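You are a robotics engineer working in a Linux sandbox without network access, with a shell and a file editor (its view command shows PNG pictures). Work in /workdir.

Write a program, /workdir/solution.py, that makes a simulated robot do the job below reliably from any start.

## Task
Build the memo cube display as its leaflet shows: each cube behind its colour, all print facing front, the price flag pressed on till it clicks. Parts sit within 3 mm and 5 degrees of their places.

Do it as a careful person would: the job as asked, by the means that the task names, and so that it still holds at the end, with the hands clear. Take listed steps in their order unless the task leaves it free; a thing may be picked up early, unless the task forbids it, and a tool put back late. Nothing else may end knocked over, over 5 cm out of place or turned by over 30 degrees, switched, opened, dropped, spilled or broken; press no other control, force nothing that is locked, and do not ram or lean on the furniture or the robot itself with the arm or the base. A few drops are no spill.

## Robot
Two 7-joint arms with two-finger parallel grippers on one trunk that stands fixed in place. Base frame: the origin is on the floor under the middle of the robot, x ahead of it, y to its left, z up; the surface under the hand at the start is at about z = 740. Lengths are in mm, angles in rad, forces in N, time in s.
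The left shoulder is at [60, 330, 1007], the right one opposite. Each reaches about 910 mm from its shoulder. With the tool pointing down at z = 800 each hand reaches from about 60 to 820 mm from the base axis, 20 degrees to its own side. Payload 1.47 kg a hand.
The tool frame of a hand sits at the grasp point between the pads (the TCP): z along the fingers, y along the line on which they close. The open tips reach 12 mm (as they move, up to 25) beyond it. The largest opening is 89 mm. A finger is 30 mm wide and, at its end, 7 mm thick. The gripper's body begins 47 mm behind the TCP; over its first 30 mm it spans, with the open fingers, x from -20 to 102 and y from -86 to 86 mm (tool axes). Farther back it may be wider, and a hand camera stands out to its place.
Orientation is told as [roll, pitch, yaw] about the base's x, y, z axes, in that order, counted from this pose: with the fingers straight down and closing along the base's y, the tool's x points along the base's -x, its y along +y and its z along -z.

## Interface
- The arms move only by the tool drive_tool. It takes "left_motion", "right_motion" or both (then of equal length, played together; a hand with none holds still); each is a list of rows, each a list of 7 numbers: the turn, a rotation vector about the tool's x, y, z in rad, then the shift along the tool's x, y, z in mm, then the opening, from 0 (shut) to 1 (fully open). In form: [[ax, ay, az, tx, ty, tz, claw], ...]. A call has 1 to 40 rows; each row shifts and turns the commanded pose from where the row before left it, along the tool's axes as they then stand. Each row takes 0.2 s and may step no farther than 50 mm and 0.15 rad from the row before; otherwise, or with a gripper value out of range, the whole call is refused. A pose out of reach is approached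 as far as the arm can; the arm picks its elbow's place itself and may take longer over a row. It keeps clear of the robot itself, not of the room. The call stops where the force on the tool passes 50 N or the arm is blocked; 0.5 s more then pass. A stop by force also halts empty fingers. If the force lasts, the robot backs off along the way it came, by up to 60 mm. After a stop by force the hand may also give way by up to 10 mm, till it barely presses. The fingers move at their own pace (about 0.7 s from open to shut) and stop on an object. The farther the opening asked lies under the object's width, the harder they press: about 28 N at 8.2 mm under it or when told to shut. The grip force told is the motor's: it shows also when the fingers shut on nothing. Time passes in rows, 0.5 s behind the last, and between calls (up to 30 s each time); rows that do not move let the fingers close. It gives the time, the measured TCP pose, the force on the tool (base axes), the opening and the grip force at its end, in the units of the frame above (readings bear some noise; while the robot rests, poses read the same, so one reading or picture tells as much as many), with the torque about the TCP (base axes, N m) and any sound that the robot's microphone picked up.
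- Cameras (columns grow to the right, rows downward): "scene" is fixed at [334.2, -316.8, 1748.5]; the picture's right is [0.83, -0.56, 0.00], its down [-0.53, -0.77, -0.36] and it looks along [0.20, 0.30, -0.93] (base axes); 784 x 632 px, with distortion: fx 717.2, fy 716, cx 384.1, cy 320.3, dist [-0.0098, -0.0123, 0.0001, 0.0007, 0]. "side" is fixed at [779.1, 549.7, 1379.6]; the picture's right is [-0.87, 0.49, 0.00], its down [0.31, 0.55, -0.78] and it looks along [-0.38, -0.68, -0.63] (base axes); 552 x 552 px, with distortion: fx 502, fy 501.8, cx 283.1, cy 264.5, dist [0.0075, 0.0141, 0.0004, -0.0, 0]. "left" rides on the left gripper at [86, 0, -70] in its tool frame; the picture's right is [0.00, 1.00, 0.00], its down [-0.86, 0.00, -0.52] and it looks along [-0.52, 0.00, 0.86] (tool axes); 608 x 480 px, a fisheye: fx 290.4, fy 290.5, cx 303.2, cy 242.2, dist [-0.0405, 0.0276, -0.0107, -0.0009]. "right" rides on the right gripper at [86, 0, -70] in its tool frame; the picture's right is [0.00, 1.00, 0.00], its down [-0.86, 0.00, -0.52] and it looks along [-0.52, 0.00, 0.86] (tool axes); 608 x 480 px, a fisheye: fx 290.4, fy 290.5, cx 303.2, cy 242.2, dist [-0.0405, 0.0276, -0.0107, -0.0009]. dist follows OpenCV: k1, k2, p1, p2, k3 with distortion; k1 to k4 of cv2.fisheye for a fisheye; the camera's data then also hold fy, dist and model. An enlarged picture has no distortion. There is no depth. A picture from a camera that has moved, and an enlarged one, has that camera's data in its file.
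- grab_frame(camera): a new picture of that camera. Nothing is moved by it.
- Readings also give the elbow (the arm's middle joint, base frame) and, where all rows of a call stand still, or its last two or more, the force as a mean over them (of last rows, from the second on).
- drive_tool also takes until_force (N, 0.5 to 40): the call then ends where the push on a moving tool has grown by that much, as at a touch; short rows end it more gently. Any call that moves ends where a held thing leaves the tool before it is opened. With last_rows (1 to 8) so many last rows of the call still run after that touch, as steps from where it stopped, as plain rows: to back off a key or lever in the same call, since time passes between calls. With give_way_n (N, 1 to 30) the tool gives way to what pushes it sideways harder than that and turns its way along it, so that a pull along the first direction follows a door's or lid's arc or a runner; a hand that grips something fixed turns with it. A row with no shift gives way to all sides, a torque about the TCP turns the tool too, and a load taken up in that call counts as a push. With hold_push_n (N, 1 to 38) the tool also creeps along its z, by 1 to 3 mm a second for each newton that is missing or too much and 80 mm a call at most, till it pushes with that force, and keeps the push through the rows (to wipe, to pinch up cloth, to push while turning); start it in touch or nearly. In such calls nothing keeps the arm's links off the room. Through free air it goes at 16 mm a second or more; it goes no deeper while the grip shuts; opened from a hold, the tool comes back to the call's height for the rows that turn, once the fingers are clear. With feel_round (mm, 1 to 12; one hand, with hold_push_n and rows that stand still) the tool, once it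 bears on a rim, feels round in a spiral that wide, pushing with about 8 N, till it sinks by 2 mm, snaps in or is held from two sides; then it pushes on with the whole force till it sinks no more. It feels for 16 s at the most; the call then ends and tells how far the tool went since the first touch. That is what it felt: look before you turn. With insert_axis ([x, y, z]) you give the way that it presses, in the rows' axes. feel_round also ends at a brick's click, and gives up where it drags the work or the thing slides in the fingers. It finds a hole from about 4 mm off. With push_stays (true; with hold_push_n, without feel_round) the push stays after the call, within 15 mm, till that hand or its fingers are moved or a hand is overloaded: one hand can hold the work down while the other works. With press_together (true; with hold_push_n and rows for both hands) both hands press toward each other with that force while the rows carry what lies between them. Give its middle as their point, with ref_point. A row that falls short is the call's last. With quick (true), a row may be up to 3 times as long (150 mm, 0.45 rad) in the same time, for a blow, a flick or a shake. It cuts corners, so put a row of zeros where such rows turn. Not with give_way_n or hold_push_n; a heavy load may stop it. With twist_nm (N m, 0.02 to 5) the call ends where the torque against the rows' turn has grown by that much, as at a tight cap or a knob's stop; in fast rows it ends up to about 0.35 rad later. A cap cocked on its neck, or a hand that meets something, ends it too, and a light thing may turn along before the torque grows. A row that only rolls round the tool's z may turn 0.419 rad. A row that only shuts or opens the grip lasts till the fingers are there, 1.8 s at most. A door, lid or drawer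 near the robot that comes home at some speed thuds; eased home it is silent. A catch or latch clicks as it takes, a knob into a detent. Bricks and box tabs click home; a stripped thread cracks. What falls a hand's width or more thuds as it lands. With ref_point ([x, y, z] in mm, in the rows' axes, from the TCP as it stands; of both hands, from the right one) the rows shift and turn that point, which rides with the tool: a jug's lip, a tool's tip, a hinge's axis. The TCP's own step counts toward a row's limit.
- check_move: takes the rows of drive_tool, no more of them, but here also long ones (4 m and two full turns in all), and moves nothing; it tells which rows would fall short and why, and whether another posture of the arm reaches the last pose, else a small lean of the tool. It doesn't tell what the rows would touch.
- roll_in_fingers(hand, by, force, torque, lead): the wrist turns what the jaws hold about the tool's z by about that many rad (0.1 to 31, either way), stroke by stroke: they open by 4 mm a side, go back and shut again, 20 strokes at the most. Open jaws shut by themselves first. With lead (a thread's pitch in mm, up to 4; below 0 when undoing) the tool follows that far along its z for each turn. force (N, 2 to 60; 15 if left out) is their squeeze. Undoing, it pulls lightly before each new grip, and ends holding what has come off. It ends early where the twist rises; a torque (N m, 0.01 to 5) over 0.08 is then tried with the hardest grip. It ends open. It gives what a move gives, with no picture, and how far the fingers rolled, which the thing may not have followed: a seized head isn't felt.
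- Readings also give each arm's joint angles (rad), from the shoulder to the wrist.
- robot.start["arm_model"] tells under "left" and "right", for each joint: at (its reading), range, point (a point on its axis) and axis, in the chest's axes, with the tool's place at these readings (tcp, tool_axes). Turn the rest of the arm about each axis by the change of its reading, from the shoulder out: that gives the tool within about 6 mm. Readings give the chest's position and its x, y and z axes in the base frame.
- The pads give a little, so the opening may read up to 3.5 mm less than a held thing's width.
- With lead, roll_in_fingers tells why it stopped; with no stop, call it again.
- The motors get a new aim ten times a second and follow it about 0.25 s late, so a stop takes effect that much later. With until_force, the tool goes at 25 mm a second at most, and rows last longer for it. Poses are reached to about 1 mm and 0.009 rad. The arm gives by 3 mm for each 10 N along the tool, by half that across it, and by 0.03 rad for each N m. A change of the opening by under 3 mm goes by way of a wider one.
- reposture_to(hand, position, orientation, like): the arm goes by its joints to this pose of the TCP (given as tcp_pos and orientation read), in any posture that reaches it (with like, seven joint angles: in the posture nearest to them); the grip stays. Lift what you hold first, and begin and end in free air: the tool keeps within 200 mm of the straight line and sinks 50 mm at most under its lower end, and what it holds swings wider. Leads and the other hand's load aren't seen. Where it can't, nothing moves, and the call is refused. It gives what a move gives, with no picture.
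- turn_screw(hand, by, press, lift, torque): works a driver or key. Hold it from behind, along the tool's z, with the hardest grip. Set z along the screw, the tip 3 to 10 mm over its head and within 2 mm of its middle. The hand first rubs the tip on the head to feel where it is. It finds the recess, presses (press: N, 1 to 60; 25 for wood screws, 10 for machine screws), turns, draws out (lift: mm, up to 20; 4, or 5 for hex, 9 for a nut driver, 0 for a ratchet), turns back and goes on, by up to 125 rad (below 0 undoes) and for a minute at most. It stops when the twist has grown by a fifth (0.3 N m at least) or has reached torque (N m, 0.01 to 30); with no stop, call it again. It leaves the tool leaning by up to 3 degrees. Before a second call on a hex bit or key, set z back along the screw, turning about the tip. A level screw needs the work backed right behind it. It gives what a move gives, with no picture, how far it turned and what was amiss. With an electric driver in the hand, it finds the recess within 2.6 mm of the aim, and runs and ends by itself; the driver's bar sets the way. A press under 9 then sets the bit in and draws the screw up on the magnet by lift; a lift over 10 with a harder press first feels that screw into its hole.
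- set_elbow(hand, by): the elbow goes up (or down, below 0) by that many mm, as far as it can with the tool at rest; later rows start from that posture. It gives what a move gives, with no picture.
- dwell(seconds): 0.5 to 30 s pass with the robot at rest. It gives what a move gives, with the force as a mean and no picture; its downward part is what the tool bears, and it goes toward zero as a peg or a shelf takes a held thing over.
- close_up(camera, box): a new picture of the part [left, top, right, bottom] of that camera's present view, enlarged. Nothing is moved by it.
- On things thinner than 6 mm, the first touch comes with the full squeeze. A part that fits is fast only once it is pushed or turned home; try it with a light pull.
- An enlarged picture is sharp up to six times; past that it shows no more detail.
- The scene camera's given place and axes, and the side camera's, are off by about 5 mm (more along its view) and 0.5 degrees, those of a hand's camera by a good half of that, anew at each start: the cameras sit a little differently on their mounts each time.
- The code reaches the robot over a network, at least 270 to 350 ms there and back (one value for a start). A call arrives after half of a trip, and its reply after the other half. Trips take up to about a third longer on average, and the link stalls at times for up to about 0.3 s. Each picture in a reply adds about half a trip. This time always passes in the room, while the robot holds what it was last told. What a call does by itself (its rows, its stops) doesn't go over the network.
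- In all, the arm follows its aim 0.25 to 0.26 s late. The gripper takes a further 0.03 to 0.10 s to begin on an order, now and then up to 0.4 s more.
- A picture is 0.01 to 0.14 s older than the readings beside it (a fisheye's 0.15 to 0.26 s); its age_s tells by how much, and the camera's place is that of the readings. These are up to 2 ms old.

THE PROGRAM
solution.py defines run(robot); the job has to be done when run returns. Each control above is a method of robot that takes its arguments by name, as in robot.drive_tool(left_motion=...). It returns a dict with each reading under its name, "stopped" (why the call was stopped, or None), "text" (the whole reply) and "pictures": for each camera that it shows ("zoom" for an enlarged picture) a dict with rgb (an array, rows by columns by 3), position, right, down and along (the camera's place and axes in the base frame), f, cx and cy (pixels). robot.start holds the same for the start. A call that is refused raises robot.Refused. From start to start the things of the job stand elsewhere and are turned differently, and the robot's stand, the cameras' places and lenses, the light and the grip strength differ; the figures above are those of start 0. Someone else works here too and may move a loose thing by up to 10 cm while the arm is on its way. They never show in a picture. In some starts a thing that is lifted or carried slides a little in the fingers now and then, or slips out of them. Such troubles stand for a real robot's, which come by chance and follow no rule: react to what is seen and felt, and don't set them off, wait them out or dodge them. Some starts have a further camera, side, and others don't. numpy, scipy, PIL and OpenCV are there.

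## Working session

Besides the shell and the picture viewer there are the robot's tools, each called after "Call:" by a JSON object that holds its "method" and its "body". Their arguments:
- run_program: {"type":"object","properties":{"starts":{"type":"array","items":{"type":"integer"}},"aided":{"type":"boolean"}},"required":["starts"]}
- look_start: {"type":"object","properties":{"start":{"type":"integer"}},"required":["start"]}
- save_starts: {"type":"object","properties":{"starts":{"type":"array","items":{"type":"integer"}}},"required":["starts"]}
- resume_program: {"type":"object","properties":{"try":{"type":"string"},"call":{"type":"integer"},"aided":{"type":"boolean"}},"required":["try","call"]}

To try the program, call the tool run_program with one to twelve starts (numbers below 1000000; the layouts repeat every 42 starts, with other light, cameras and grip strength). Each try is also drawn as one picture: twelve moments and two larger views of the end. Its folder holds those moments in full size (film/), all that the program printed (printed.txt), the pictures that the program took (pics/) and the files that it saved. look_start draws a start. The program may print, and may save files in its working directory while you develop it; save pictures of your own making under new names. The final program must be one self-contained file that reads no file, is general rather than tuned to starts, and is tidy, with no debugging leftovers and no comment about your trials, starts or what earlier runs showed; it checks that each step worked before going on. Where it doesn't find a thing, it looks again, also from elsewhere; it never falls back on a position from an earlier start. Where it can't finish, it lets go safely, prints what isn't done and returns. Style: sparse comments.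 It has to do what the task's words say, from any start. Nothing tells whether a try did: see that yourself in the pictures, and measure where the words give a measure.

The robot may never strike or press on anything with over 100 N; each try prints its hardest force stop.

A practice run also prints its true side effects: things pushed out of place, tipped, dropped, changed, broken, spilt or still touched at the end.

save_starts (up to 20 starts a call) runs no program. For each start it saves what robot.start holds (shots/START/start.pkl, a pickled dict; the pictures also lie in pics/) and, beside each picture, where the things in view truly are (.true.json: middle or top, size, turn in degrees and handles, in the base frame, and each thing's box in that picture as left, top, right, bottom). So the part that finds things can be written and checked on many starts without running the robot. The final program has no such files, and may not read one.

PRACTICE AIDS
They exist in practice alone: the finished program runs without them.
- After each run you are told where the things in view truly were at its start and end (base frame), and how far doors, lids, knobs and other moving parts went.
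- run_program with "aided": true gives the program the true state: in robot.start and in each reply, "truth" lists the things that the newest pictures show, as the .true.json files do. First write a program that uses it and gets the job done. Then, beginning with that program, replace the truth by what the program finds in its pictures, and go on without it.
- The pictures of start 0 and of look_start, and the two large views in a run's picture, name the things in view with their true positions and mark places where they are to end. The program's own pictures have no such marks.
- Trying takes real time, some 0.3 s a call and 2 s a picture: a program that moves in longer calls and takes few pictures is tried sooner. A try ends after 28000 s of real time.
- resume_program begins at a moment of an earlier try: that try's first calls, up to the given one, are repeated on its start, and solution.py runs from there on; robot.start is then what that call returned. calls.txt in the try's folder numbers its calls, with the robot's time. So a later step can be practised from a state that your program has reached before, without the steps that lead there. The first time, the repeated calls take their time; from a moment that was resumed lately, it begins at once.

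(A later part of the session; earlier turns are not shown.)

```bash
cd /workdir && cat src/70_job.py
```

```text
# ---------------------------------------------------------------- handling the parts

class Hands(Bench):
    """Picks parts up, turns them upright and sets them down."""

    def crowding(self, tool, width, things, unknown=True):
        """A penalty for how near the hand comes to the other things."""
        hand = hand_shape(round(width))
        points = apply(tool, np.vstack([hand.skin, hand.points[::2]]))
        away, least = points[:, 2] - TABLE + 5, 9.0
        for shape, T in things:
            local = apply(inv(T), points)
            near = ((local > shape.low - 9) & (local < shape.high + 9)).all(1)
            if near.any():
                away[near] = np.minimum(away[near], shape.depths(local[near]).min(1) + 1)
                least = min(least, hand.depths(apply(inv(tool) @ T, shape.points)).min())
        low = points[points[:, 2] < 900]
        doubt = np.clip(7 - self.space.room(low), 0, 9) if unknown and len(low) else 0
        return (np.sum(np.clip(9 - away, 0, 9) ** 3 / 400 + 3 * (away < 0.5)) + np.sum(doubt ** 3 / 600)
                + 40 * np.clip(2 - least, 0, 4))

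    def choose(self, shape, T, goal=None, giver=None):
        """The best way to take the part from T, or from the giver, (and to the goal): its cost, the arm and the grip."""
        arms, things, options = (self.left, self.right), self.known(), []
        if not stands(shape, T):
            things = things + self.holders()
        if giver:
            arms, things = [self.other(giver)], [(hand_shape(round(giver.width)), giver.pose)]
        for arm, grip in itertools.product(arms, top_grips(shape) + side_grips(shape)):
            direct = grip.side is UP and goal is not None
            tools = [T @ grip.hold] + ([goal @ grip.hold] if direct else [])
            slant = np.arccos(np.clip([(T[:3, :3] @ grip.side)[2], -tools[0][2, 2]], -1, 1))
            if slant.max() > 0.95 or direct and abs(grip.hold[1, 1]) < 0.9:
                continue
            if min(arm.spare_reach(raised(tool, 50)) for tool in tools) > 3:
                cost = grip.cost + sum(map(arm.strain, tools)) + (arm is not self.nearest(T[:3, 3])) + 20 * slant[0] ** 2
                cost += self.crowding(tools[0] @ shift(z=-6 * by_edges(shape, grip)), grip.width + 10, things)
                gaps = [apart(tools[0], tool) for tool in self.missed]
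                cost += sum(35 * np.exp(-(angle / 0.5) ** 2) for distance, angle in gaps if distance < 40)
                if direct:
                    cost += self.crowding(raised(tools[1], 20 * (shape is FENCE)), grip.width + 8, self.display()[1:], False)
                options.append((cost, arm, grip))
        options.sort(key=lambda option: option[0])
        dbg('options', [(round(c, 1), a.side[0], g.hold[:3, 3].round().tolist(), g.width) for c, a, g in options[:3]])
        return options[0] if options else (np.inf, None, None)

    def take(self, arm, shape, T, grip, others):
        """Comes to the part from the grip's side and shuts the fingers on it."""
        arm.opening, edges = grip.width + 10, by_edges(shape, grip)
        arm.travel(arm.within_reach(shift(*T[:3, :3] @ grip.side * 85) @ T @ grip.hold))
        T = self.check(arm, shape, T, others)
        T = level(T) if stands(shape, T) and shape not in HOLDERS else T
        tool, out = T @ grip.hold, T[:3, :3] @ grip.side
        over = shift(*out * (((shape.corners - grip.hold[:3, 3]) @ grip.side).max() + 36)) @ tool
        arm.feel(over, 5.0)
        arm.settle(over, [(0, 0, 20)])
        # The tips go forward as the fingers shut; at a plate's edges they are to end on what it lies on.
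        advance = fingertip(grip.width) - fingertip(arm.opening)
        way = out @ (tool - arm.pose)[:3, 3] - (advance + 2) * edges
        if arm.feel(shift(*out * way) @ arm.aim, 1.5 if edges else 3.0, 3.0 + 3 * edges):
            dbg('touched', delta(tool, arm.pose), arm.reading('ft_force'))
            arm.line(shift(*out * (advance - 0.5 * edges)) @ arm.aim)
        self.check(arm, shape, T, others)
        arm.grip(max(0.0, grip.width - 12))
        dbg('grip', arm.width, arm.reading('grasp_force'), arm.reading('ft_force'), delta(tool, arm.pose))
        if abs(arm.width - grip.width + 0.3) > 1.5 + grip.width / 20:
            arm.grip(grip.width + 10)
            raise Trouble(f'the {shape.name} is not in the fingers')
        arm.load, arm.held, arm.span = shape, inv(grip.hold), grip.width
        arm.held[[0, 2], 3] = (inv(arm.pose) @ T)[[0, 2], 3]

    def pick(self, arm, shape, T, grip):
        if arm is None:
            raise Trouble(f'no hand can take the {shape.name}')
        if stands(shape, T):
            self.origins.append((shape, T))
        self.missed.append(T @ grip.hold)
        self.take(self.use(arm), shape, T, grip, self.known())
        self.missed.clear()
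        arm.line(shift(*T[:3, :3] @ grip.side * 25) @ arm.aim, 5.0)

    def hand_over(self, giver, goal):
        """Turns upright what one hand holds from the side and takes it from above with the other; gives that hand."""
        shape, hold = giver.load, inv(giver.held)
        start = tool_at((450, giver.sign * 120, 1060), PI)
        giver.travel(start, start[2, 3])
        stops = [start, shift(450, 0, 1040) @ turn(-giver.sign * PI / 2) @ tool_at((0, 0, 0), PI)]
        try:
            giver.through(stops[1:])
            upright = turn(z=-giver.sign * PI / 2 - np.arctan2(*hold[1::-1, 2])) @ hold
            joint = giver.reading('joint angles')[6]
            roll = giver.sign * (joint - wrap(joint - giver.sign * yaw_of(inv(stops[1]) @ upright)))
            stops += [stops[1] @ turn(z=roll * share) for share in (0.5, 1)]
            giver.through(stops[2:])
            T = giver.carried
            _, taker, grip = self.choose(shape, T, goal, giver)
            if taker is None:
                raise Trouble(f'the {shape.name} cannot be handed over')
            views, taker.opening = [], 0.0
            for aside in (130, 0):
                taker.travel(shift(0, -giver.sign * aside, 85) @ T @ grip.hold)
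                views.append(self.rig.zoom(taker.side, apply(T, shape.corners), 20))
            frame = T @ shift(*apply(hold, (0, 0, 20)))
            for span in ((8, 8, 8, 0, 0, 0), (0, 0, 0, 15, 8, 8), (4, 4, 4, 0, 0, 0)):
                T = search(shape, T, views, span, frame=frame)
            T, _ = fit(shape, T, views, (3, 3, 3, 4, 4, 4), frame=frame)
            dbg('shown', round(_, 2), delta(giver.carried, T), err(self.rig, shape, T))
            for view in views: dump(view, 'shown', shape, T)
            self.take(taker, shape, T, grip, [])
            giver.load = None
            giver.grip(giver.span + 12)
            giver.line(giver.aim @ shift(z=-90), 15.0)
        finally:
            taker = self.other(giver)
            if taker.load:
                taker.line(raised(taker.aim, 70))
                taker.travel(shift(y=taker.sign * 260) @ taker.aim)
            else:
                taker.park()
            giver.through([shift(y=giver.sign * 90) @ T for T in stops[::-1]])
        return self.use(taker)

    def release(self, arm):
        arm.load = None
        arm.grip(arm.span + 8)
        arm.line(raised(arm.aim, 70), 20.0)

    def clearance(self, points):
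        """How far each point lies from the known things and the holders."""
        return np.min([shape.depths(apply(inv(T), points)).min(1) for shape, T in self.known() + self.holders()], 0)

    def free_spot(self, shape, T, hold):
        """A place on the table with room for the part and for the hand that holds it so."""
        spots = grid(range(330, 640, 15), range(-330, 330, 15), [TABLE]).reshape(-1, 3)
        room = np.minimum(FreeSpace([self.rig.look('scene')], []).room(spots), self.clearance(spots + 5 * UP))
        tools = [raised(resting(shape, T, spot) @ hold, 60) for spot in spots]
        reach = np.array([min(arm.spare_reach(tool) for arm in (self.left, self.right)) for tool in tools])
        merit = np.minimum(room, shape.radius + 45) + np.minimum(reach, 30) - norm(spots - self.base[:3, 3]) / 50
        return spots[np.argmax(merit)]

    def way_out(self, shape, T):
        """The shift along the table that brings a part to where it can be taken, if there is one."""
        outline, options = apply(T, shape.points[::3]), [(np.inf, None)]
        for yaw, length in itertools.product(np.arange(16) * PI / 8, (50, 85, 120)):
            way = apply(turn(z=yaw), (length, 0, 0))
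            swept = np.vstack([outline + way * share + 2 * UP for share in np.linspace(0.1, 1, 10)])
            end = (outline + way) * (1, 1, 0) + (TABLE + 5) * UP
            room = np.minimum(self.clearance(end), self.space.room(end))
            cost = 300 * np.clip(-self.clearance(swept), 0, 5).mean() + np.clip(40 - room, 0, 40).mean() + length / 30
            if cost < 30:
                options.append((cost + min(self.choose(shape, shift(*way) @ T)[0], 300) / 10, way))
        dbg('way out', min(options, key=lambda option: option[0]))
        return min(options, key=lambda option: option[0])[1]

    def drag(self, shape, T, way):
        """Draws a part along, with the shut fingertips pressed on it."""
        face = apply(T, shape.skin[shape.skin_normals @ T[2, :3] > 0.5])
        arm, things, options = self.use(self.nearest(face[0])), self.known() + self.holders(), []
        for point, yaw in itertools.product(face[::1 + len(face) // 12], np.arange(8) * PI / 4):
            tool = tool_at(point + fingertip(0) * UP, yaw)
            cost = sum(self.crowding(shift(*way * share + 6 * UP) @ tool, 0, things) for share in (0, 0.3, 0.7))
            aside = norm(point - face.mean(0) - 8 * unit(way)) / shape.radius
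            options.append((cost + arm.strain(tool) + 20 * aside, tool))
        cost, tool = min(options, key=lambda option: option[0])
        dbg('drag', round(cost, 1), tool[:3, 3].round())
        self.drops[shape].append(face.mean(0) + way / 2)
        arm.opening = 0.0
        arm.travel(arm.within_reach(raised(tool, 60)))
        arm.feel(raised(tool, 15), 5.0)
        arm.line(raised(tool, -5), 2.0, until_force=3)
        arm.follow(arm.path(arm.aim, shift(*way) @ arm.aim, 3.0), hold_push_n=5)
        dbg('dragged', arm.pose[:3, 3].round(), arm.reading('ft_force'), tail(self.rig))
        arm.line(raised(arm.aim, 60))

    def set_down(self, arm, T):
        """Lowers what the arm holds to T, till it touches, and lets go."""
        self.carry(arm, raised(T, 25))
        arm.line(raised(arm.aim, -32), 2.0, until_force=4)
        self.release(arm)

    def put_away(self, arm, back):
        """Frees the hand: an upright part may go back to where it stood, any other goes onto the table."""
        shape, T = arm.load, arm.carried
        origin = dict(self.origins).get(shape)
        if back and T[2, 2] > 0.9 and origin is not None:
            self.set_down(self.use(arm), origin)
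            self.note(shape, origin)
        else:
            T = resting(shape, T, self.free_spot(shape, T, inv(arm.held)))
            self.drops[shape].append(apply(T, shape.middle))
            self.set_down(self.use(arm), T)

    def carry(self, arm, goal):
        """Takes the held part to the goal, clear of what stands on the way even if it slides in the fingers."""
        shape, start, floor = arm.load, arm.aim @ arm.held, TABLE + 75
        stops = np.array([(min(T[0, 3], x), T[1, 3], floor) for T in (start, goal) for x in (540, np.inf)])
        way = np.linspace(stops[:, None], stops, 8).reshape(-1, 3)
        for other, T in self.known():
            skin = apply(T, other.skin)
            if norm(skin[:, None, :2] - way[:, :2]).min() < shape.radius + 30:
                floor = max(floor, skin[:, 2].max() + 28)
        if self.space.room(way).min() < 30:
            floor = max(floor, TABLE + 140)
        dbg('carry', round(floor))
        tool = goal @ inv(arm.held)
        hanging = tool[2, 3] - apply(goal, shape.corners)[:, 2].min()
        arm.travel(arm.within_reach(tool), 0 if apart(start, goal)[0] < 70 else floor + hanging)

    def relay(self, shape, T):
        """Stands a cube on a free spot, label up, from which it can be taken to its bay."""
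        _, arm, grip = self.choose(shape, T)
        self.overview()
        spot = self.free_spot(shape, T, grip.hold if arm else DOWN)
        dbg('relay', spot)
        self.pick(arm, shape, T, grip)
        if grip.side is not UP:
            arm = self.hand_over(arm, None)
        T = resting(shape, arm.carried, spot)
        self.set_down(arm, T)
        self.note(shape, T)


# ---------------------------------------------------------------- the job

class Job(Hands):
    """Fits the parts into the base."""

    snaps = 0

    def sight(self, arm, watcher, needed=0.4):
        """Measures the base and how the part lies in the hand now; gives the views of the base."""
        shape, T, others, slack = arm.load, arm.carried, self.display(), np.full(6, 0.01)
        of_base = self.views_of_base(arm, watcher, shape, T, needed)
        frame, views = T @ shift(*apply(inv(arm.held), (0, 0, 15))), [] if shape is FLAG else of_base[1:]
        if shape is FLAG:
            slack[::2] = 0.15, 4, 1
        elif views or is_cube(shape):
            slack[::2] = 4
        if shape is not HEADER:
            slack[1::2] = 1, 0.5, 1
            views = [self.rig.zoom(arm.side, apply(T, shape.corners), 8), *views]
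            T = search(shape, T, views[:1], (0, 1.4, 0, 0, 0, 0.7), frame=frame)
        T, support = measure_held(shape, T, views, others, slack, frame)
        dbg('in hand', round(support, 2), delta(arm.carried, T), err(self.rig, shape, T))
        for view in views: dump(view, 'held', shape, T)
        if support < (0.4 if shape in HOLDERS else 0.6):
            raise Trouble(f'the {shape.name} is not seen in the hand')
        arm.held = inv(arm.pose) @ T
        return of_base

    def insert(self, arm, goal):
        """Takes the part through its gates, lifting it and trying beside where it meets a rim."""
        shape, held = arm.load, arm.held
        side, half = -1 if shape is DIVIDER else np.sign(held[0, 0]), shape.high[0]
        ends = np.array([(side * half, 0, 0), (-side * half, 0, 0)])

        def tool(inward, lead_y, trail_y, lead_z, trail_z):
            slant = np.array([0, trail_z - lead_z, lead_y - trail_y]) * side / (2 * half)
            return goal @ pose((-side * inward, (lead_y + trail_y) / 2, (lead_z + trail_z) / 2), slant) @ inv(held)

        first = tool(GATES[shape][0].inward, 0, 0, *np.add(GATES[shape][0].before, 2))
        arm.feel(first, 5.0)
        arm.settle(first, apply(held, ends[:1]))
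        fix, clear = arm.aim @ inv(first), 0.0
        offset, drift, miss = np.zeros((3, 3))
        for gate in GATES[shape]:
            last, way = gate.after[0] < 0, unit(gate.ways[0])
            for steps in PECKS:
                if not last and norm(arm.reading('ft_force')[:2]) < 2:
                    drift += 0.6 * (miss if np.abs(miss).max() > WIDE else way * (way @ miss))
                aside = offset + np.dot(steps, gate.ways) + gate.inward * ALONG
                start, end = (fix @ tool(*aside - drift, *z) for z in (gate.before, gate.after))
                start = at_least(start, clear)
                arm.follow([at_least(arm.aim, start[2, 3]), start, start])
                count = int(np.subtract(gate.before, gate.after).max() / (2 if gate.before[0] > 15 > gate.after[1] else 1))
                stopped = arm.drive([between(start, end, (i + 1) / count) for i in range(count)], until_force=gate.force)
                along, across, heights = (apply(inv(goal) @ arm.carried, ends) - ends).T
                miss = np.array([-side * along.mean(), *across]) - aside
                dbg('  peck', steps, (apply(inv(goal) @ arm.carried, ends) - ends).round(1).tolist(), bool(stopped), arm.reading('ft_force') @ goal[:3, :3], 'miss', miss.round(1), drift.round(1))
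                free = not stopped and arm.reading('ft_force')[2] < 2
                if free and heights.max() < -3:
                    raise Trouble(f'the {shape.name} met no seat')
                if (free and not last or (heights < gate.passed).all()) and (last or np.abs(miss).max() < WIDE):
                    offset, clear = aside - gate.inward * ALONG, 0.0
                    break
                clear = arm.pose[2, 3] + 2
            else:
                raise Trouble(f'the {shape.name} did not go in')

    def click(self, arm, goal, force):
        """Presses the flag on, holding it over its place against the arm's give, till it snaps."""
        place = arm.pose
        for _ in range(16):
            if self.rig.snaps > self.snaps or arm.reading('ft_force')[2] > force:
                break
            arm.line(shift(*(place - arm.pose)[:2, 3], -2.5) @ arm.aim)
            dbg('  click', (inv(goal) @ arm.carried)[:3, 3].round(1), (arm.aim - arm.pose)[:3, 3].round(1), arm.reading('ft_force') @ goal[:3, :3])
            if (inv(goal) @ arm.carried)[2, 3] < -5 and arm.reading('ft_force')[2] < 3:
                raise Trouble('the price flag missed the tab')
        arm.line(raised(place, arm.pose[2, 3] - place[2, 3]))

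    def board_in(self, views, shape, others=()):
        """The pose of the header board, which may lean in its slot."""
        board = self.base @ SEATS[HEADER]
        others = [*(thing for thing in self.display() if thing[0] is not HEADER), *others]
        tries = [search(shape, board, views, (2, 0, 0, 5, 0, 0), others)]
        tries += [board @ turn(lean) for lean in (-0.035, 0, 0.035)]
        T, support = best_fit(fit(shape, T, views, (1, 0.5, 0.5, 4, 0.3, 0.5), others) for T in tries)
        dbg('board', round(support, 2), delta(board, T))
        for view in views: dump(view, 'board', HEADER, T)
        if support < 0.36:
            raise Trouble('the header board is not seen in its slot')
        return T

    def straighten(self, arm, watcher):
        """Lets go of the flag with the board upright, and takes hold again while it leans."""
        lean = 0.0
        for attempt in range(4):
            tool = self.base @ shift(y=-lean) @ SEATS[FLAG] @ inv(arm.held)
            if attempt:
                arm.opening = 26.0
                arm.line(raised(tool, 60))
                arm.feel(raised(tool, 8), 4.0)
                arm.grip(0.0)
            arm.settle(raised(tool, arm.pose[2, 3] - tool[2, 3]), [(0, 0, 0)])
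            self.release(arm)
            board = self.board_in(self.views_of_base(arm, watcher, FLAG, self.base @ SEATS[FLAG]), SIGN)
            off = apply(inv(self.base) @ board, (0, 0, HEADER_TOP + 32))[1] - HEADER_Y
            dbg('lean', round(off, 1))
            if abs(off) < 1.8:
                break
            lean += 0.7 * np.sign(off)

    def press(self, arm, point, yaw):
        """Presses on a spot with the shut fingers."""
        tool = min((tool_at(point, yaw + d) @ shift(z=-fingertip(0)) for d in (0, PI)), key=arm.strain)
        arm.opening = 0.0
        arm.travel(raised(tool, 32), tool[2, 3] + 60)
        arm.line(raised(tool, -3), 2.0, until_force=8)
        dbg('press', round(arm.pose[2, 3] - tool[2, 3], 1), arm.reading('ft_force'))
        arm.line(raised(arm.aim, 60))

    def confirm_facing(self, arm, views):
        T = facing(arm.load, arm.carried, views, self.display(), 0.13)
        if apart(T, arm.carried)[1] > 1:
            arm.held = inv(arm.pose) @ T
            raise Trouble(f'the {arm.load.name} faces the wrong way')

    def fit_fence(self, arm, watcher, views):
        self.order = patch_colours(arm.carried, views[1:] or views, self.display()) or self.order
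        self.insert(arm, self.base @ SEATS[FENCE])
        self.sight(arm, watcher)
        ends = apply(inv(self.base @ SEATS[FENCE]) @ arm.carried, [(-113, 0, 0), (113, 0, 0)])
        dbg('ends', ends.round(1).tolist())
        if ends[:, 2].max() > 22.5:
            raise Trouble('the fence rests on a wall')

    def fit_flag(self, arm, views):
        goal = self.board_in(views, HEADER, [(FLAG, arm.carried)]) @ shift(TAB_X, 0, HEADER_TOP)
        self.snaps = self.rig.snaps
        self.insert(arm, goal)
        for force in (30, 40):
            self.click(arm, goal, force)
            if self.rig.snaps > self.snaps:
                return
        if (inv(goal) @ arm.carried)[2, 3] > 2:
            raise Trouble('the price flag did not click')
        print('the price flag is down on its tab, but no click was heard')

    def carry_in(self, arm, seat):
        """Brings the held part over its seat, measures both and fits it in; gives the hand that watched."""
        shape, watcher, needed = arm.load, None, 0.6
        above = seat @ shift(z=GATES[shape][0].before[0] + (40 if shape is FENCE else 24))
        for _ in range(4):
            try:
                if watcher and apart(arm.carried, self.base @ above)[1] > 1:
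                    watcher.park()
                    watcher = None
                self.carry(arm, self.base @ above)
                watcher = watcher or (None if is_cube(shape) else self.post(arm))
                try:
                    views = self.sight(arm, watcher, needed)
                except Trouble:
                    watcher = None
                    self.spot_base()
                    needed = 0.4
                    raise
                if shape in (DIVIDER, FENCE) and views[1:]:
                    self.confirm_facing(arm, views[1:])
                if shape is FENCE:
                    self.fit_fence(arm, watcher, views)
                elif shape is FLAG:
                    self.fit_flag(arm, views)
                else:
                    self.insert(arm, self.base @ seat)
                return watcher
            except Trouble as trouble:
                if not arm.load:
                    raise
                print(trouble)
                dbg('TROUBLE', trouble)
        raise Trouble(f'the {shape.name} is put back')

    def seated(self, shape, seat, T):
        distance, angle = apart(self.base @ seat @ shift(*shape.middle), T @ shift(*shape.middle))
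        return distance < 3.2 and angle < 0.07

    def fetch(self, shape, seat, drops_first):
        """Finds a part and gets it upright into a hand; gives that hand, or None if the part is in its seat."""
        for attempt in range(6):
            T = self.find(shape, drops_first)
            self.forget(T)
            if shape is not FLAG and self.seated(shape, seat, T):
                return None
            cost, arm, grip = self.choose(shape, T, self.base @ seat)
            limit = 200 if stands(shape, T) else 60
            cramped = cost > limit and not holder(shape, T) and self.choose(shape, T)[0] > limit
            way = self.way_out(shape, T) if cramped else None
            drops_first = way is not None
            if way is not None:
                self.drag(shape, T, way)
            elif is_cube(shape) and (cost > 30 + 60 * attempt or grip.side is not UP):
                self.relay(shape, T)
            else:
                self.pick(arm, shape, T, grip)
                return arm if grip.side is UP else self.hand_over(arm, self.base @ seat)
        raise Trouble(f'the {shape.name} could not be taken')

    def mount(self, arm, seat):
        """Fits the held part into its seat and sees that it sits there."""
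        shape = arm.load
        watcher = self.carry_in(arm, seat)
        if shape is FLAG:
            try:
                self.straighten(arm, watcher)
            except Trouble as trouble:
                print('the header board may lean:', trouble)
            return
        self.release(arm)
        self.drops[shape].append(apply(self.base @ seat, shape.middle))
        if shape is FENCE:
            self.press(arm, apply(self.base @ seat, (BAYS[1], 0, 24)), yaw_of(self.base))
        views = self.views_of_base(arm, watcher, shape, self.base @ seat)
        tries = [search(shape, raised(self.base @ seat, up), views, (0, 0, 8, 4, 8, 0), self.display()) for up in (4, 18)]
        fits = [fit(shape, U, views, (1, 1, 3, 3, 3, 1), self.display()) for U in (self.base @ seat, *tries)]
        T, support = max(fits, key=lambda found: found[1] + 0.06 * self.seated(shape, seat, found[0]))
        dbg('placed', round(support, 2), delta(self.base @ seat, T), err(self.rig, shape, T))
        for view in views: dump(view, 'after', shape, T)
        if support < 0.43 or not self.seated(shape, seat, T):
            self.perched = T
            raise Trouble(f'the {shape.name} does not sit right')
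        self.drops[shape].pop()

    def read_fence(self):
        """Looks at the mounted fence from the front for the order of its colours."""
        T = self.base @ SEATS[FENCE]
        for aside, arm in itertools.product((0, 0.5, -0.5), (self.left, self.right)):
            tool = arm.watching(T[:3, 3], yaw_of(T) + PI / 2 + aside, 1.0, 280)
            with contextlib.suppress(Trouble):
                self.use(arm).travel(arm.within_reach(at_least(tool, HIGH - 15)))
                self.order = patch_colours(T, [self.rig.zoom(arm.side, apply(T, FENCE.corners))], self.display()[:-1])
            if self.order:
                return
        raise Trouble('the colours on the fence were not read')

    def recover(self):
        """Frees and parks both hands."""
        self.loose = [thing for thing in self.loose if stands(*thing)]
        for arm in (self.left, self.right):
            with contextlib.suppress(Trouble):
                arm.line(at_least(arm.aim, HIGH - 40), 20.0)
        for back, arm in itertools.product((True, False), (self.left, self.right)):
            with contextlib.suppress(Trouble):
                if arm.load:
                    self.put_away(arm, back)
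        for arm in (self.left, self.right, self.left):
            with contextlib.suppress(Trouble):
                arm.park()

    def step(self, shape, seat):
        for attempt in range(7):
            try:
                dbg('====', shape.name, round(self.rig.readings['time_s']))
                if arm := self.fetch(shape, seat, drops_first=attempt > 0):
                    self.mount(arm, seat)
                self.add(shape, seat)
                return
            except Trouble as trouble:
                print(trouble)
                dbg('TROUBLE', trouble)
                if isinstance(trouble, Astray):
                    self.drops[shape].append(trouble.spot)
                self.recover()
                if isinstance(trouble, Hopeless):
                    break
        raise Trouble(f'the {shape.name} is not in place')

    def begin(self):
        for _ in range(4):
            try:
                return self.prepare()
            except Trouble as trouble:
                print(trouble)
                self.recover()
        raise Trouble('the base is not to be found')

    def build(self):
        self.begin()
        for x in (-PITCH, 0, PITCH):
            self.step(DIVIDER, pose((x, np.mean(SLOT_Y), SLOT_FLOOR), (0, 0, -PI / 2)))
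        self.step(FENCE, SEATS[FENCE])
        if self.order is None:
            self.read_fence()
        for colour, x in zip(self.order, BAYS):
            self.step(CUBES[colour], shift(x, (FENCE_Y + 1.5 + BACK_Y) / 2, FLOOR))
        self.step(HEADER, SEATS[HEADER])
        self.step(FLAG, SEATS[FLAG])

    def undone(self):
        self.loose = []
        return [shape.name for shape in PARTS for _ in range(self.missing(shape))]


def run(robot):
    job = Job(Rig(robot))
    try:
        job.build()
    except Exception as trouble:
        print(f'Not finished: {trouble}. Not fitted: {", ".join(job.undone())}.')
    finally:
        job.recover()
```

```bash
cd /workdir && cat src/20_view.py src/30_find.py
```

```text
# ---------------------------------------------------------------- pictures

# Against the table's wood: log red/green, log blue/green, and the range of the log brightness.
TINTS = {'wood': [(0, 0, -0.5, 0.4), (0.07, -0.08, -0.8, 0.2), (-0.06, 0.08, 0, 0.4)],
         'white': [(-0.22, 0.3, 0.2, 1.2)],
         'grey': [(-0.22, 0.3, -0.3, 0)],
         'dark': [(-0.2, 0.27, -3, -0.5), (-0.1, 0.13, -3, -0.8)],
         'yellow': [(-0.16, -0.33, -0.4, 0.6), (-0.17, -0.12, 0.25, 0.8)],
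         'blue': [(-0.55, 0.41, -0.2, 0.7)],
         'green': [(-0.39, 0.03, -0.3, 0.7)],
         'pink': [(0.22, 0.31, -0.3, 0.7), (0.02, 0.31, 0.4, 0.9)],
         'orange': [(0.45, -0.25, -0.9, 0.4), (0.3, -0.02, -0.6, 0.5), (0.5, -0.55, -0.9, 0.2)],
         'teal': [(-0.8, 0.26, -1.4, 0.1), (-0.5, 0.22, -1.2, -0.3)],
         'other': [(-0.6, 1.1, -1.5, 0.3), (1.0, 0.3, -1.5, 0.2), (0.6, 0.25, -1.5, -0.1), (-0.9, -0.3, -1.5, 0)]}
MOUNT_SLACK = (4, 4, 4, 0.8, 0.8, 0.8)


class Camera:
    """What a camera's pictures share: the lens, the correction of its place and how the wood looks."""

    def __init__(self, name, picture):
        self.name, self.lens, self.mount = name, picture, np.eye(4)
        view = View(picture, self)
        table = grid(range(300, 760, 12), range(-460, 300, 12), [TABLE]).reshape(-1, 3)
        self.wood = np.median(np.log(sample(view.smooth(1), view.project(table[view.sees(table)])) + 4), axis=0)


class View:
    def __init__(self, picture, camera):
        self.camera = camera
        self.rgb = np.asarray(picture['rgb'])
        self.height, self.width = self.rgb.shape[:2]
        self.stated = np.eye(4)
        axes = np.column_stack([picture['right'], picture['down'], picture['along']])
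        self.stated[:3, :3] = Rotation.from_matrix(axes).as_matrix()
        self.stated[:3, 3] = picture['position']
        self.focal = np.array([picture['f'], picture.get('fy', picture['f'])], float)
        self.centre = np.array([picture['cx'], picture['cy']], float)
        self.model, self.dist = picture.get('model'), np.array(picture.get('dist', ()), float)
        self.blockers = []
        self._smooth = {}

    @property
    def pose(self):
        return self.stated @ self.camera.mount

    @property
    def eye(self):
        return self.pose[:3, 3]

    def pixels(self, local):
        side = np.maximum(norm(local[..., :2]), 1e-9)[..., None]
        if self.model == 'fisheye':
            angle = np.arctan2(side, local[..., 2:])
            flat = local[..., :2] / side * angle * np.polyval([*self.dist[::-1], 1], np.minimum(angle, 1.4) ** 2)
        else:
            flat = local[..., :2] / np.maximum(local[..., 2:], 1e-3)
            if self.model:
                r2 = np.minimum((flat ** 2).sum(-1, keepdims=True), 1.5)
                flat = flat * (1 + self.dist[0] * r2 + self.dist[1] * r2 ** 2)
        return flat * self.focal + self.centre

    def project(self, points):
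        return self.pixels(apply(inv(self.pose), points))

    def rays(self, pixels):
        flat = (np.asarray(pixels, float) - self.centre) / self.focal
        size = np.maximum(norm(flat), 1e-9)[..., None]
        ideal = size.copy()
        if self.model:
            terms = [*self.dist[::-1], 1] if self.model == 'fisheye' else [self.dist[1], self.dist[0], 1]
            for _ in range(5):
                ideal = size / np.polyval(terms, np.minimum(ideal, 1.4) ** 2)
        angle = ideal if self.model == 'fisheye' else np.arctan(ideal)
        return np.concatenate([flat / size * np.sin(angle), np.cos(angle)], -1) @ self.pose[:3, :3].T

    def on_level(self, pixels, z):
        rays = self.rays(pixels)
        return self.eye + rays * ((z - self.eye[2]) / np.minimum(rays[..., 2], -1e-3))[..., None]

    def inside(self, pixels, margin=3):
        ok = ((pixels >= margin) & (pixels < np.array([self.width, self.height]) - 1 - margin)).all(-1)
        if self.model == 'fisheye':
            ok &= norm((pixels - self.centre) / self.focal) < 1.0
        return ok

    def scale(self, point):
        """Pixels to the millimetre at that point."""
        across = self.pose[:3, 0]
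        return norm(self.project(point + across) - self.project(point))

    def smooth(self, sigma):
        sigma = round(2 * sigma) / 2
        if sigma not in self._smooth:
            self._smooth[sigma] = cv2.GaussianBlur(self.rgb.astype(np.float32), (0, 0), sigma)
        return self._smooth[sigma]

    def tints(self):
        d = np.log(self.smooth(1) + 4) - self.camera.wood
        red, blue, light = d[..., 0] - d[..., 1], d[..., 2] - d[..., 1], d.mean(-1)
        return np.argmin([np.min([(red - r) ** 2 + (blue - b) ** 2 + 0.3 * (light - light.clip(low, high)) ** 2
                                  for r, b, low, high in kinds], axis=0) for kinds in TINTS.values()], axis=0)

    def mask(self, colours):
        return np.isin(self.tints, [list(TINTS).index(c) for c in colours]).astype(np.float32)

    def shows(self, colours, points):
        """How far each point lies on one of these colours, 0 to 1."""
        return sample(self.mask(colours), self.project(points))

    def sees(self, points, others=(), margin=-0.05):
        """Which points lie in the picture and are hidden neither by a hand nor by the other things."""
        ok, sight = self.inside(self.project(points)), unit(points - self.eye)
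        for shape, T, grow in self.blockers + [(s, T, margin) for s, T in others]:
            toward = apply(T, shape.middle) - self.eye
            near = ok & (norm(np.cross(sight, toward)) < shape.radius + 2 * grow)
            if near.any():
                ok[near] = ~shape.hides(apply(inv(T), points[near]), apply(inv(T), self.eye), grow)
        return ok


def sample(image, pixels):
    flat = np.asarray(pixels, np.float32).reshape(-1, 2)
    rows = len(flat) // 1024 + 1
    grid = np.zeros((rows * 1024, 2), np.float32)
    grid[:len(flat)] = flat
    out = cv2.remap(image, grid.reshape(rows, 1024, 2), None, cv2.INTER_LINEAR, borderMode=cv2.BORDER_REPLICATE)
    return out.reshape(rows * 1024, *image.shape[2:])[:len(flat)].reshape(*np.shape(pixels)[:-1], *image.shape[2:])


class Outline:
    """The edges of a posed shape that one view shows."""

    def __init__(self, view, shape, T, others=()):
        self.view = view
        sight = unit(apply(inv(T), view.eye) - shape.points)
        a, b = (shape.normal_a * sight).sum(1), (shape.normal_b * sight).sum(1)
        rim = a * b <= 0
        ok = (rim | shape.sharp) & (np.maximum(a, b) > 0.02) & (np.abs((shape.tangents * sight).sum(1)) < 0.97)
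        ok[ok] = view.sees(apply(T, shape.points[ok]), [(shape, T), *others])
        self.points, self.rim, self.count = shape.points[ok], rim[ok], int(ok.sum())
        world = apply(T, self.points)
        self.pixels = view.project(world)
        self.along = unit(view.project(world + 0.1 * shape.tangents[ok] @ T[:3, :3].T) - self.pixels)
        self.across = self.along[:, ::-1] * [1, -1]
        outward = view.project(world + 0.1 * (shape.normal_a + shape.normal_b)[ok] @ T[:3, :3].T) - self.pixels
        self.across *= np.where((outward * self.across).sum(1) < 0, -1, 1)[:, None]
        self.scale = view.scale(apply(T, shape.middle))

    def strength(self, offsets, sigma):
        """How strong an edge the picture has at these offsets across each sample."""
        at = self.pixels[:, None] + offsets[:, None] * self.across[:, None]
        image, step = self.view.smooth(sigma), 0.8 * sigma * self.across[:, None]
        slope = sum(sample(image, at + step + t * self.along[:, None]) - sample(image, at - step + t * self.along[:, None])
                    for t in (-2, 0, 2))
        level = sample(self.view.smooth(5), self.pixels).mean(-1) + 20
        return np.sqrt((slope ** 2).mean(-1)) / (3 * level[:, None])

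    def border(self, offsets):
        """How plainly the shape's own colour ends at these offsets across each sample of its silhouette."""
        def tint(offsets):
            d = np.log(sample(self.view.smooth(1), self.pixels[:, None] + offsets[:, None] * self.across[:, None]) + 4)
            return np.stack([d[..., 0] - d[..., 1], d[..., 2] - d[..., 1], 0.3 * d.mean(-1)], -1)

        own = np.median(tint(np.linspace(-30, -14, 5) * self.scale).reshape(-1, 3), axis=0)
        inner, outer = (np.exp(-(norm(tint(offsets + mm * self.scale) - own) / 0.2) ** 2) for mm in (-1.7, 1.7))
        return np.maximum(inner - outer, 0) * self.rim[:, None]

    def match(self, reach):
        """For each sample, the offset (px) to the likeliest edge within reach (mm), and its weight."""
        reach = max(reach * self.scale, 2.0)
        offsets = np.arange(-np.ceil(reach) - 1, np.ceil(reach) + 1.1, 0.5)
        g = self.strength(offsets, 1.0)
        left, mid, right = g[:, :-2], g[:, 1:-1], g[:, 2:]
        merit = np.where((mid >= left) & (mid > right) & (mid > 0.025),
                         mid / (mid + 0.15) * np.exp(-(offsets[1:-1] / reach) ** 2), 0)
        rows, best = np.arange(self.count), merit.argmax(1)
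        l, m, r = left[rows, best], mid[rows, best], right[rows, best]
        found = offsets[1:-1][best] + 0.25 * (l - r) / np.minimum(l - 2 * m + r, -1e-6)
        valid = merit[rows, best] > 0
        return np.where(valid, found, 0), valid * m / (m + 0.08)


def nudge(values):
    """A small motion: three shifts in mm, three turns in hundredths of a radian."""
    return pose(values[:3], np.asarray(values[3:]) / 100)


def slopes(outline, place, count):
    """How the samples move across their edges (px) with each number that `place` takes."""
    at = [outline.view.pixels(apply(place(step), outline.points)) for step in np.eye(count + 1, count) * 0.01]
    return np.array([((p - at[-1]) * outline.across).sum(1) / 0.01 for p in at[:-1]]).T


def search(shape, T, views, span, others=(), frame=None, by_colour=False):
    """The pose within +-span (a nudge in `frame`, at most three of it free) that best meets the pictures' edges."""
    frame = T if frame is None else frame
    held = inv(frame) @ T
    outlines = [o for o in (Outline(v, shape, T, others) for v in views) if o.count > 10]
    if not outlines:
        return T
    lever = norm(apply(held, shape.corners)).max() / 100
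    fine = max(0.7, 1 / max(o.scale for o in outlines), max(span[:3]) / 14)
    steps = [np.linspace(-s, s, 2 * min(14, int(np.ceil(s * (lever if i > 2 else 1) / fine))) + 1)
             for i, s in enumerate(span)]
    tries = grid(*steps).reshape(-1, 6).astype(np.float32)
    score = np.zeros(len(tries))
    for o in outlines:
        some = slice(None, None, 1 + o.count // 350)
        J = slopes(o, lambda x: inv(o.view.pose) @ frame @ nudge(x) @ held, 6)[some].astype(np.float32)
        moves = np.rint(J @ tries.T).astype(int)
        most = min(np.abs(moves).max(), 300)
        offsets = np.arange(-most, most + 1.0)
        g = o.strength(offsets, float(np.clip(0.45 * fine * o.scale, 1, 3)))[some]
        g = g / (g + 0.2)
        if by_colour:
            g = 0.5 * g + o.border(offsets)[some]
        score += np.take_along_axis(g, np.clip(moves + most, 0, 2 * most), 1).sum(0) * some.step
    score *= 1 - 0.03 * ((tries / np.maximum(span, 1e-6)) ** 2).sum(1)
    return frame @ nudge(tries[score.argmax()]) @ held


def fit(shape, T, views, slack, others=(), frame=None, reach=2.0, cameras=()):
    """Fits the shape's edges; slack is the spread allowed to each number of a nudge in `frame`.

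    The mounts of the named cameras are fitted along. Returns the pose and the share of its edges that were found.
    """
    frame = T if frame is None else frame
    held = inv(frame) @ T
    before = [c.mount for c in cameras]
    stiffness = np.diag(1 / np.maximum([*slack, *MOUNT_SLACK * len(cameras)], 1e-3) ** 2)
    x, support = np.zeros(len(stiffness)), 0.0

    def mount(camera, x):
        if camera not in cameras:
            return camera.mount
        i = cameras.index(camera)
        return before[i] @ nudge(x[6 + 6 * i:12 + 6 * i])

    for now in np.geomspace(reach, 1.75 * shape.play, 5 if reach <= 2 else 9):
        rows = []
        for view in views:
            o = Outline(view, shape, T, others)
            if o.count > 5:
                J = slopes(o, lambda d: inv(view.stated @ mount(view.camera, x + d)) @ frame @ nudge((x + d)[:6]) @ held,
                           len(x))
                rows.append(np.column_stack([J, *o.match(now), np.full((o.count, 2), (o.scale, min(1, 100 / o.count)))]))
        if not rows:
            return T, 0.0
        rows = np.vstack(rows)
        J, (offset, weight, scale, share) = rows[:, :-4], rows[:, -4:].T
        step = np.zeros(len(x))
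        for _ in range(5):
            w = share * weight / (1 + ((offset - J @ step) / np.maximum(0.45 * now * scale, 0.8)) ** 2) ** 2
            step = np.linalg.solve((J.T * w) @ J + stiffness, (J.T * w) @ offset - stiffness @ x)
        x += step
        T = frame @ nudge(x[:6]) @ held
        for camera in cameras:
            camera.mount = mount(camera, x)
        support = np.mean((weight > 0.3) & (np.abs(offset - J @ step) < np.maximum(shape.play * scale, 0.8)))
    return T, support


def remount(shape, poses, views):
    """Sets the mount of the camera that took these views so that the poses found in them are one; gives that pose."""
    seen = [view.project(apply(T, shape.corners)) for view, T in zip(views, poses)]

    def misses(x):
        views[0].camera.mount, corners = nudge(x[6:]), apply(poses[0] @ nudge(x[:6]), shape.corners)
        pixels = np.ravel([view.project(corners) for view in views]) - np.ravel(seen)
        return np.append(pixels / 10, x[6:] / MOUNT_SLACK)

    x = least_squares(misses, np.zeros(12), loss='soft_l1', f_scale=0.2).x
    views[0].camera.mount = nudge(x[6:])
    return poses[0] @ nudge(x[:6])


# ---------------------------------------------------------------- finding things

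CELL, INK = 2.0, 0.18
WORKPLACE = np.array([(250, -580), (830, 470)])


def silhouette(shape, T, eye):
    """The outline that a posed shape covers on the table, as seen from the eye."""
    corners = apply(T, shape.corners)
    if corners[:, 2].min() > TABLE + 4:
        corners[:, 2] = corners[:, 2].clip(TABLE + 18)
    sight = corners - eye
    flat = eye[:2] + sight[:, :2] * ((TABLE - eye[2]) / np.minimum(sight[:, 2], -40))[:, None]
    return cv2.convexHull(flat.astype(np.float32))[:, 0]


def locate(view, shape, rest, others=(), near=None, radius=130.0):
    """Where the view may show this shape, lying as `rest` up to a turn about the vertical: (score, pose), best first."""
    size = 2 * shape.radius
    low, high = WORKPLACE if near is None else (near[:2] - radius, near[:2] + radius)
    origin = np.floor(low - 1.5 * size)
    table = grid(*[np.arange(a, b + 1.5 * size, CELL) for a, b in zip(origin, high)], [TABLE])[:, :, 0]
    coarse = table[::3, ::3]
    seen = view.sees(coarse.reshape(-1, 3), others, 3.0).reshape(coarse.shape[:2]).astype(np.float32)
    seen = cv2.erode(cv2.resize(seen, table.shape[1::-1]), np.ones((3, 3)))
    wood = view.shows(['wood'], table)
    beyond = cv2.blur((1 - wood) * view.inside(view.project(table)), (85, 85)) > 0.8
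    beyond = cv2.dilate(beyond.astype(np.uint8), np.ones((61, 61))) * (cv2.blur(wood, (25, 25)) < 0.7)
    own = view.shows(shape.colours, table) * seen * (1 - beyond)
    inner = cv2.dilate(0.6 * own + (0.4 - 1.4 * wood) * seen * (1 - beyond), np.ones((2, 2)))
    maps = np.dstack([inner, wood * seen - own + 0.4 * (1 - seen)]).astype(np.float32)
    rest = shift(*-apply(rest, shape.middle) * (1, 1, 0)) @ rest
    gain = 1 - (apply(rest, shape.middle)[2] - TABLE) / (view.eye[2] - TABLE)

    def match(at, yaw, slack):
        T = shift(*at) @ turn(z=yaw) @ rest
        outline = (silhouette(shape, T, view.eye) - origin) / CELL
        first, last = np.floor(outline.min(0)).astype(int) - 5, np.ceil(outline.max(0)).astype(int) + 6
        if (first < slack).any() or (last + slack > maps.shape[:2]).any():
            return -1.0, at, yaw
        mask = np.zeros(last - first, np.uint8)
        cv2.fillConvexPoly(mask, np.rint((outline - first)[:, ::-1] * 16).astype(np.int32), 1, cv2.LINE_8, 4)
        away = cv2.distanceTransform(1 - mask, cv2.DIST_L2, 3)
        ring = (away > 1.2) & (away < 4)
        template = np.dstack([mask / mask.sum(), ring / ring.sum()]).astype(np.float32) / 2
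        window = maps[first[0] - slack:last[0] + slack, first[1] - slack:last[1] + slack]
        _, score, _, (column, row) = cv2.minMaxLoc(cv2.matchTemplate(window, template, cv2.TM_CCORR))
        return score, at + (np.array([row, column]) - slack) * CELL * gain, yaw

    by_wood = cv2.blur(wood * seen, (int(size * 0.6) // 2 + 8,) * 2) > 0.15
    spots = view.eye[:2] + (table[(own > 0.5) & by_wood][:, :2] - view.eye[:2]) * gain
    spots = spots[((spots > low) & (spots < high)).all(1)]
    step = 30 + size / 8
    cells, counts = np.unique(np.rint(spots / step), axis=0, return_counts=True)
    turns = np.linspace(0, PI, int(size / 5), endpoint=False)
    rough = [max((match(cell * step, yaw, int(step / CELL * 0.8)) for yaw in turns), key=lambda m: m[0])
             for cell in cells[counts >= 3]]
    found = []
    for score, at, yaw in sorted(rough, key=lambda m: -m[0])[:12]:
        for span in (turns[1], turns[1] / 3):
            score, at, yaw = max((match(at, yaw + d, 4) for d in np.linspace(-span, span, 7)), key=lambda m: m[0])
        found.append((score, shift(*at) @ turn(z=yaw) @ rest))
    found.sort(key=lambda f: -f[0])
    return [(score, T) for i, (score, T) in enumerate(found)
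            if all(norm(T[:2, 3] - U[:2, 3]) > 22 for _, U in found[:i])]


def table_under(view):
    """The spot of the table behind every third pixel."""
    return view.on_level(grid(range(0, view.height, 3), range(0, view.width, 3))[..., ::-1], TABLE)


def unexplained(view, colours, known):
    """The pixels of these colours that belong neither to a known part nor to what stands round the workplace."""
    spots, mask = table_under(view), 0
    flat, size = spots.reshape(-1, 3), spots.shape[:2]
    floor = (spots[..., 0] < WORKPLACE[0, 0]) & (view.mask(['grey', 'dark'])[::3, ::3] > 0)
    near = ((spots[..., :2] > WORKPLACE[0] - (100, 0)) & (spots[..., :2] < WORKPLACE[1] + 40)).all(-1) & ~floor
    foreign = np.uint8((view.tints[::3, ::3] != 0) & view.sees(flat, known).reshape(size) & ~floor)
    _, blobs = cv2.connectedComponents(cv2.morphologyEx(foreign, cv2.MORPH_OPEN, np.ones((4, 4))))
    outside = np.bincount(blobs.ravel(), ~near.ravel()) > 0.35 * np.bincount(blobs.ravel())
    near &= cv2.dilate(np.uint8(outside[blobs] & (blobs > 0)), np.ones((7, 7))) == 0
    for colour in colours:
        alike = [(shape, T) for shape, T in known if colour in shape.colours and shape is not BASE]
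        free = np.float32(near & view.sees(flat, alike, 2.0).reshape(size))
        mask = mask + view.mask([colour]) * cv2.resize(free, (view.width, view.height))
    return mask


def outline_fits(views, masks, shape, spot):
    """Poses near the spot, turned any way, in which the shape's outline holds the mask of each view: (score, pose)."""
    rng, centre, some = np.random.default_rng(0), shape.skin.mean(0), slice(None, None, len(shape.points) // 70)
    points, a, b = shape.points[some] - centre, shape.normal_a[some], shape.normal_b[some]

    def rate(at, turns, blur):
        R, scores = turns.as_matrix(), []
        for view, mask in zip(views, masks):
            image = cv2.GaussianBlur(mask, (0, 0), 0.7 * blur * view.scale(spot))
            sight = np.einsum('nji,nj->ni', R, view.eye - at)[:, None] - points
            rim = (sight * a).sum(-1) * (sight * b).sum(-1) < 0
            inner, outer = (sample(image, view.project(at[:, None] + (points + d * (a + b)) @ R.transpose(0, 2, 1)))
                            for d in (-blur, blur))
            scores.append(((1.3 * inner - outer) * rim).sum(1) / np.maximum(rim.sum(1), 1))
        sunk = TABLE - 2 - at[:, 2] - (R[:, 2] @ points.T).min(1)
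        return np.mean(scores, axis=0) - sunk.clip(0) / 30

    cells = grid(*[np.arange(-190, 191, 5)] * 2, np.arange(2, 100, 5)).reshape(-1, 3) + (*spot[:2], TABLE)
    weights = np.exp(-(norm(cells - spot) / 130) ** 2)
    for view, mask in zip(views, masks):
        weights *= np.where(view.sees(cells), 0.02 + sample(cv2.blur(mask, (7, 7)), view.project(cells)), 0.15)
    at = cells[rng.choice(len(cells), 12000, p=weights / weights.sum())]
    turns = Rotation.random(len(at), 0).as_matrix()
    flat = Rotation.from_euler('xz', np.column_stack([rng.integers(0, 4, 6000) * PI / 2, rng.uniform(-PI, PI, 6000)]))
    turns = Rotation.from_matrix(np.vstack([turns[:6000], flat.as_matrix()]))
    for kept, stride in zip(np.geomspace(400, 40, 16).astype(int), np.geomspace(8, 1, 16)):
        blur = max(2.0, 0.7 * stride)
        best = np.argsort(-rate(at, turns, blur))[:kept].repeat(14)
        moved = np.arange(len(best))[:, None] % 14 > 0
        at = at[best] + moved * rng.normal(0, 0.7 * stride, (len(best), 3))
        turns = turns[best] * Rotation.from_rotvec(moved * rng.normal(0, stride, (len(best), 3)) / np.sqrt(
            (points ** 2).sum(1).mean() - (points ** 2).mean(0)) * 0.7)
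        best = rate(at, turns, blur).reshape(-1, 14).argmax(1) + 14 * np.arange(len(best) // 14)
        at, turns = at[best], turns[best]
    return [(score, pose(at[i], turns[i].as_rotvec()) @ shift(*-centre)) for i, score in enumerate(rate(at, turns, 2.0))]


def tumbled(views, shape, spot, known):
    """How a fallen part may lie, best first. Grey is a dark plate's sheen, but also the shade in the base."""
    found = []
    for colours in {shape.colours, shape.colours[:1]}:
        masks = [unexplained(view, colours + COLOURS * (shape is FENCE), known) for view in views]
        found += outline_fits(views, masks, shape, spot)
    found.sort(key=lambda f: -f[0])
    return [(score, T) for i, (score, T) in enumerate(found)
            if all(shape.depths(apply(inv(U) @ T, shape.corners)).min(1).mean() > 5 for _, U in found[:i])]


def colours_at(views, shape, T, points, others):
    """The log colours, against the wood, of these points of a posed shape, from the view that shows most of them."""
    world = apply(T, points)
    square = [abs(unit(apply(inv(T), view.eye) - shape.middle)[1]) for view in views]
    seen = [view.sees(world, [(shape, T), *others]) & (cos > 0.22) for cos, view in zip(square, views)]
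    best = np.argmax([some.sum() * cos ** 2 for some, cos in zip(seen, square)])
    view = views[best]
    return np.log(sample(view.smooth(1), view.project(world))[seen[best]] + 4) - view.camera.wood


def label_ink(views, cube, T, others):
    """How much ink lies where the label's bold line belongs, for each quarter turn of the cube; nothing if unseen."""
    world = apply(T, grid(np.linspace(-22, 22, 111), np.linspace(-22, 22, 111), [50.1])[:, :, 0])
    ink, weight = 0, 1e-6
    for view in views:
        light = np.log(sample(view.smooth(0.5), view.project(world)).max(-1) + 4)
        seen = view.sees(world.reshape(-1, 3), [(cube, T), *others]).reshape(light.shape)
        seen = seen * max(0, unit(view.eye - world[55, 55]) @ T[:3, 2] - 0.2)
        ink, weight = ink + cv2.morphologyEx(light, cv2.MORPH_BLACKHAT, np.ones((9, 9))) * seen, weight + seen
    return np.array([np.rot90(ink / weight, -quarters)[15:96, 58:73].mean() for quarters in range(4)])


def label_side(cube, T, views, others):
    """The cube's pose with z through its label or, if none shows, through the side that shows least."""
    faces = [T @ about(cube.middle, turn(*PI / 2 * np.array(axis)))
             for axis in ((0, 0, 0), (1, 0, 0), (2, 0, 0), (3, 0, 0), (0, 1, 0), (0, 3, 0))]
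    inks = [label_ink(views, cube, U, others).max() for U in faces]
    dbg('label', np.round(inks, 2), np.round([U[2, 2] for U in faces], 2))
    if max(inks) > INK:
        return faces[np.argmax(inks)]
    return faces[np.argmin([ink + (abs(U[2, 2]) > 0.7) for ink, U in zip(inks, faces)])]


def facing(shape, T, views, others, trust=0.0):
    """The pose turned so that the print (or the notch) lies where the shape has it; `trust` speaks for T as it is."""
    if shape in CUBES.values():
        scores = label_ink(views, shape, T, others)
    else:
        seen = [colours_at(views, shape, U, MARKS[shape], others) for U in (T, T @ turn(z=PI))]
        scores = [marks.std(0).max() if len(marks) > len(MARKS[shape]) / 5 else 0.2 for marks in seen]
    dbg('facing', shape.name, np.round(scores, 2))
    scores[0] += trust
    return T @ turn(z=2 * PI * np.argmax(scores) / len(scores))


def patch_colours(T, views, others):
    """The colours on the fence, from left to right; None if they aren't plain to see."""
    misses = []
    for x in BAYS:
        seen = colours_at(views, FENCE, T, grid(np.arange(x - 14, x + 14), [-1.6], [15, 16.5, 18]).reshape(-1, 3), others)
        if len(seen) < 10:
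            return None
        red, green, blue = np.median(seen, axis=0)
        misses.append([np.hypot(red - green - TINTS[c][0][0], blue - green - TINTS[c][0][1]) for c in COLOURS])
    order = min(itertools.permutations(range(4)), key=lambda p: np.choose(p, np.transpose(misses)).sum())
    dbg('patches', order, np.round(np.array(misses, float), 2).tolist())
    return [COLOURS[i] for i in order] if np.choose(order, np.transpose(misses)).mean() < 0.3 else None


class FreeSpace:
    """What the pictures prove of the room between the known things."""

    def __init__(self, views, known):
        self.maps = []
        for view in views:
            spots = table_under(view)
            flat = spots.reshape(-1, 3)
            explained = (view.sees(flat) & ~view.sees(flat, known, 4.0)).reshape(spots.shape[:2]).astype(np.uint8)
            free = cv2.resize(explained, (view.width, view.height), interpolation=cv2.INTER_NEAREST) | (view.tints == 0)
            self.maps.append((view, cv2.distanceTransform(free, cv2.DIST_L2, 3)))

    def room(self, points):
        """The least distance that each point can have from anything unknown."""
        return np.max([sample(away, view.project(points)) * view.inside(view.project(points))
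                       * norm(points - view.eye) / view.focal[0] for view, away in self.maps], axis=0)
```

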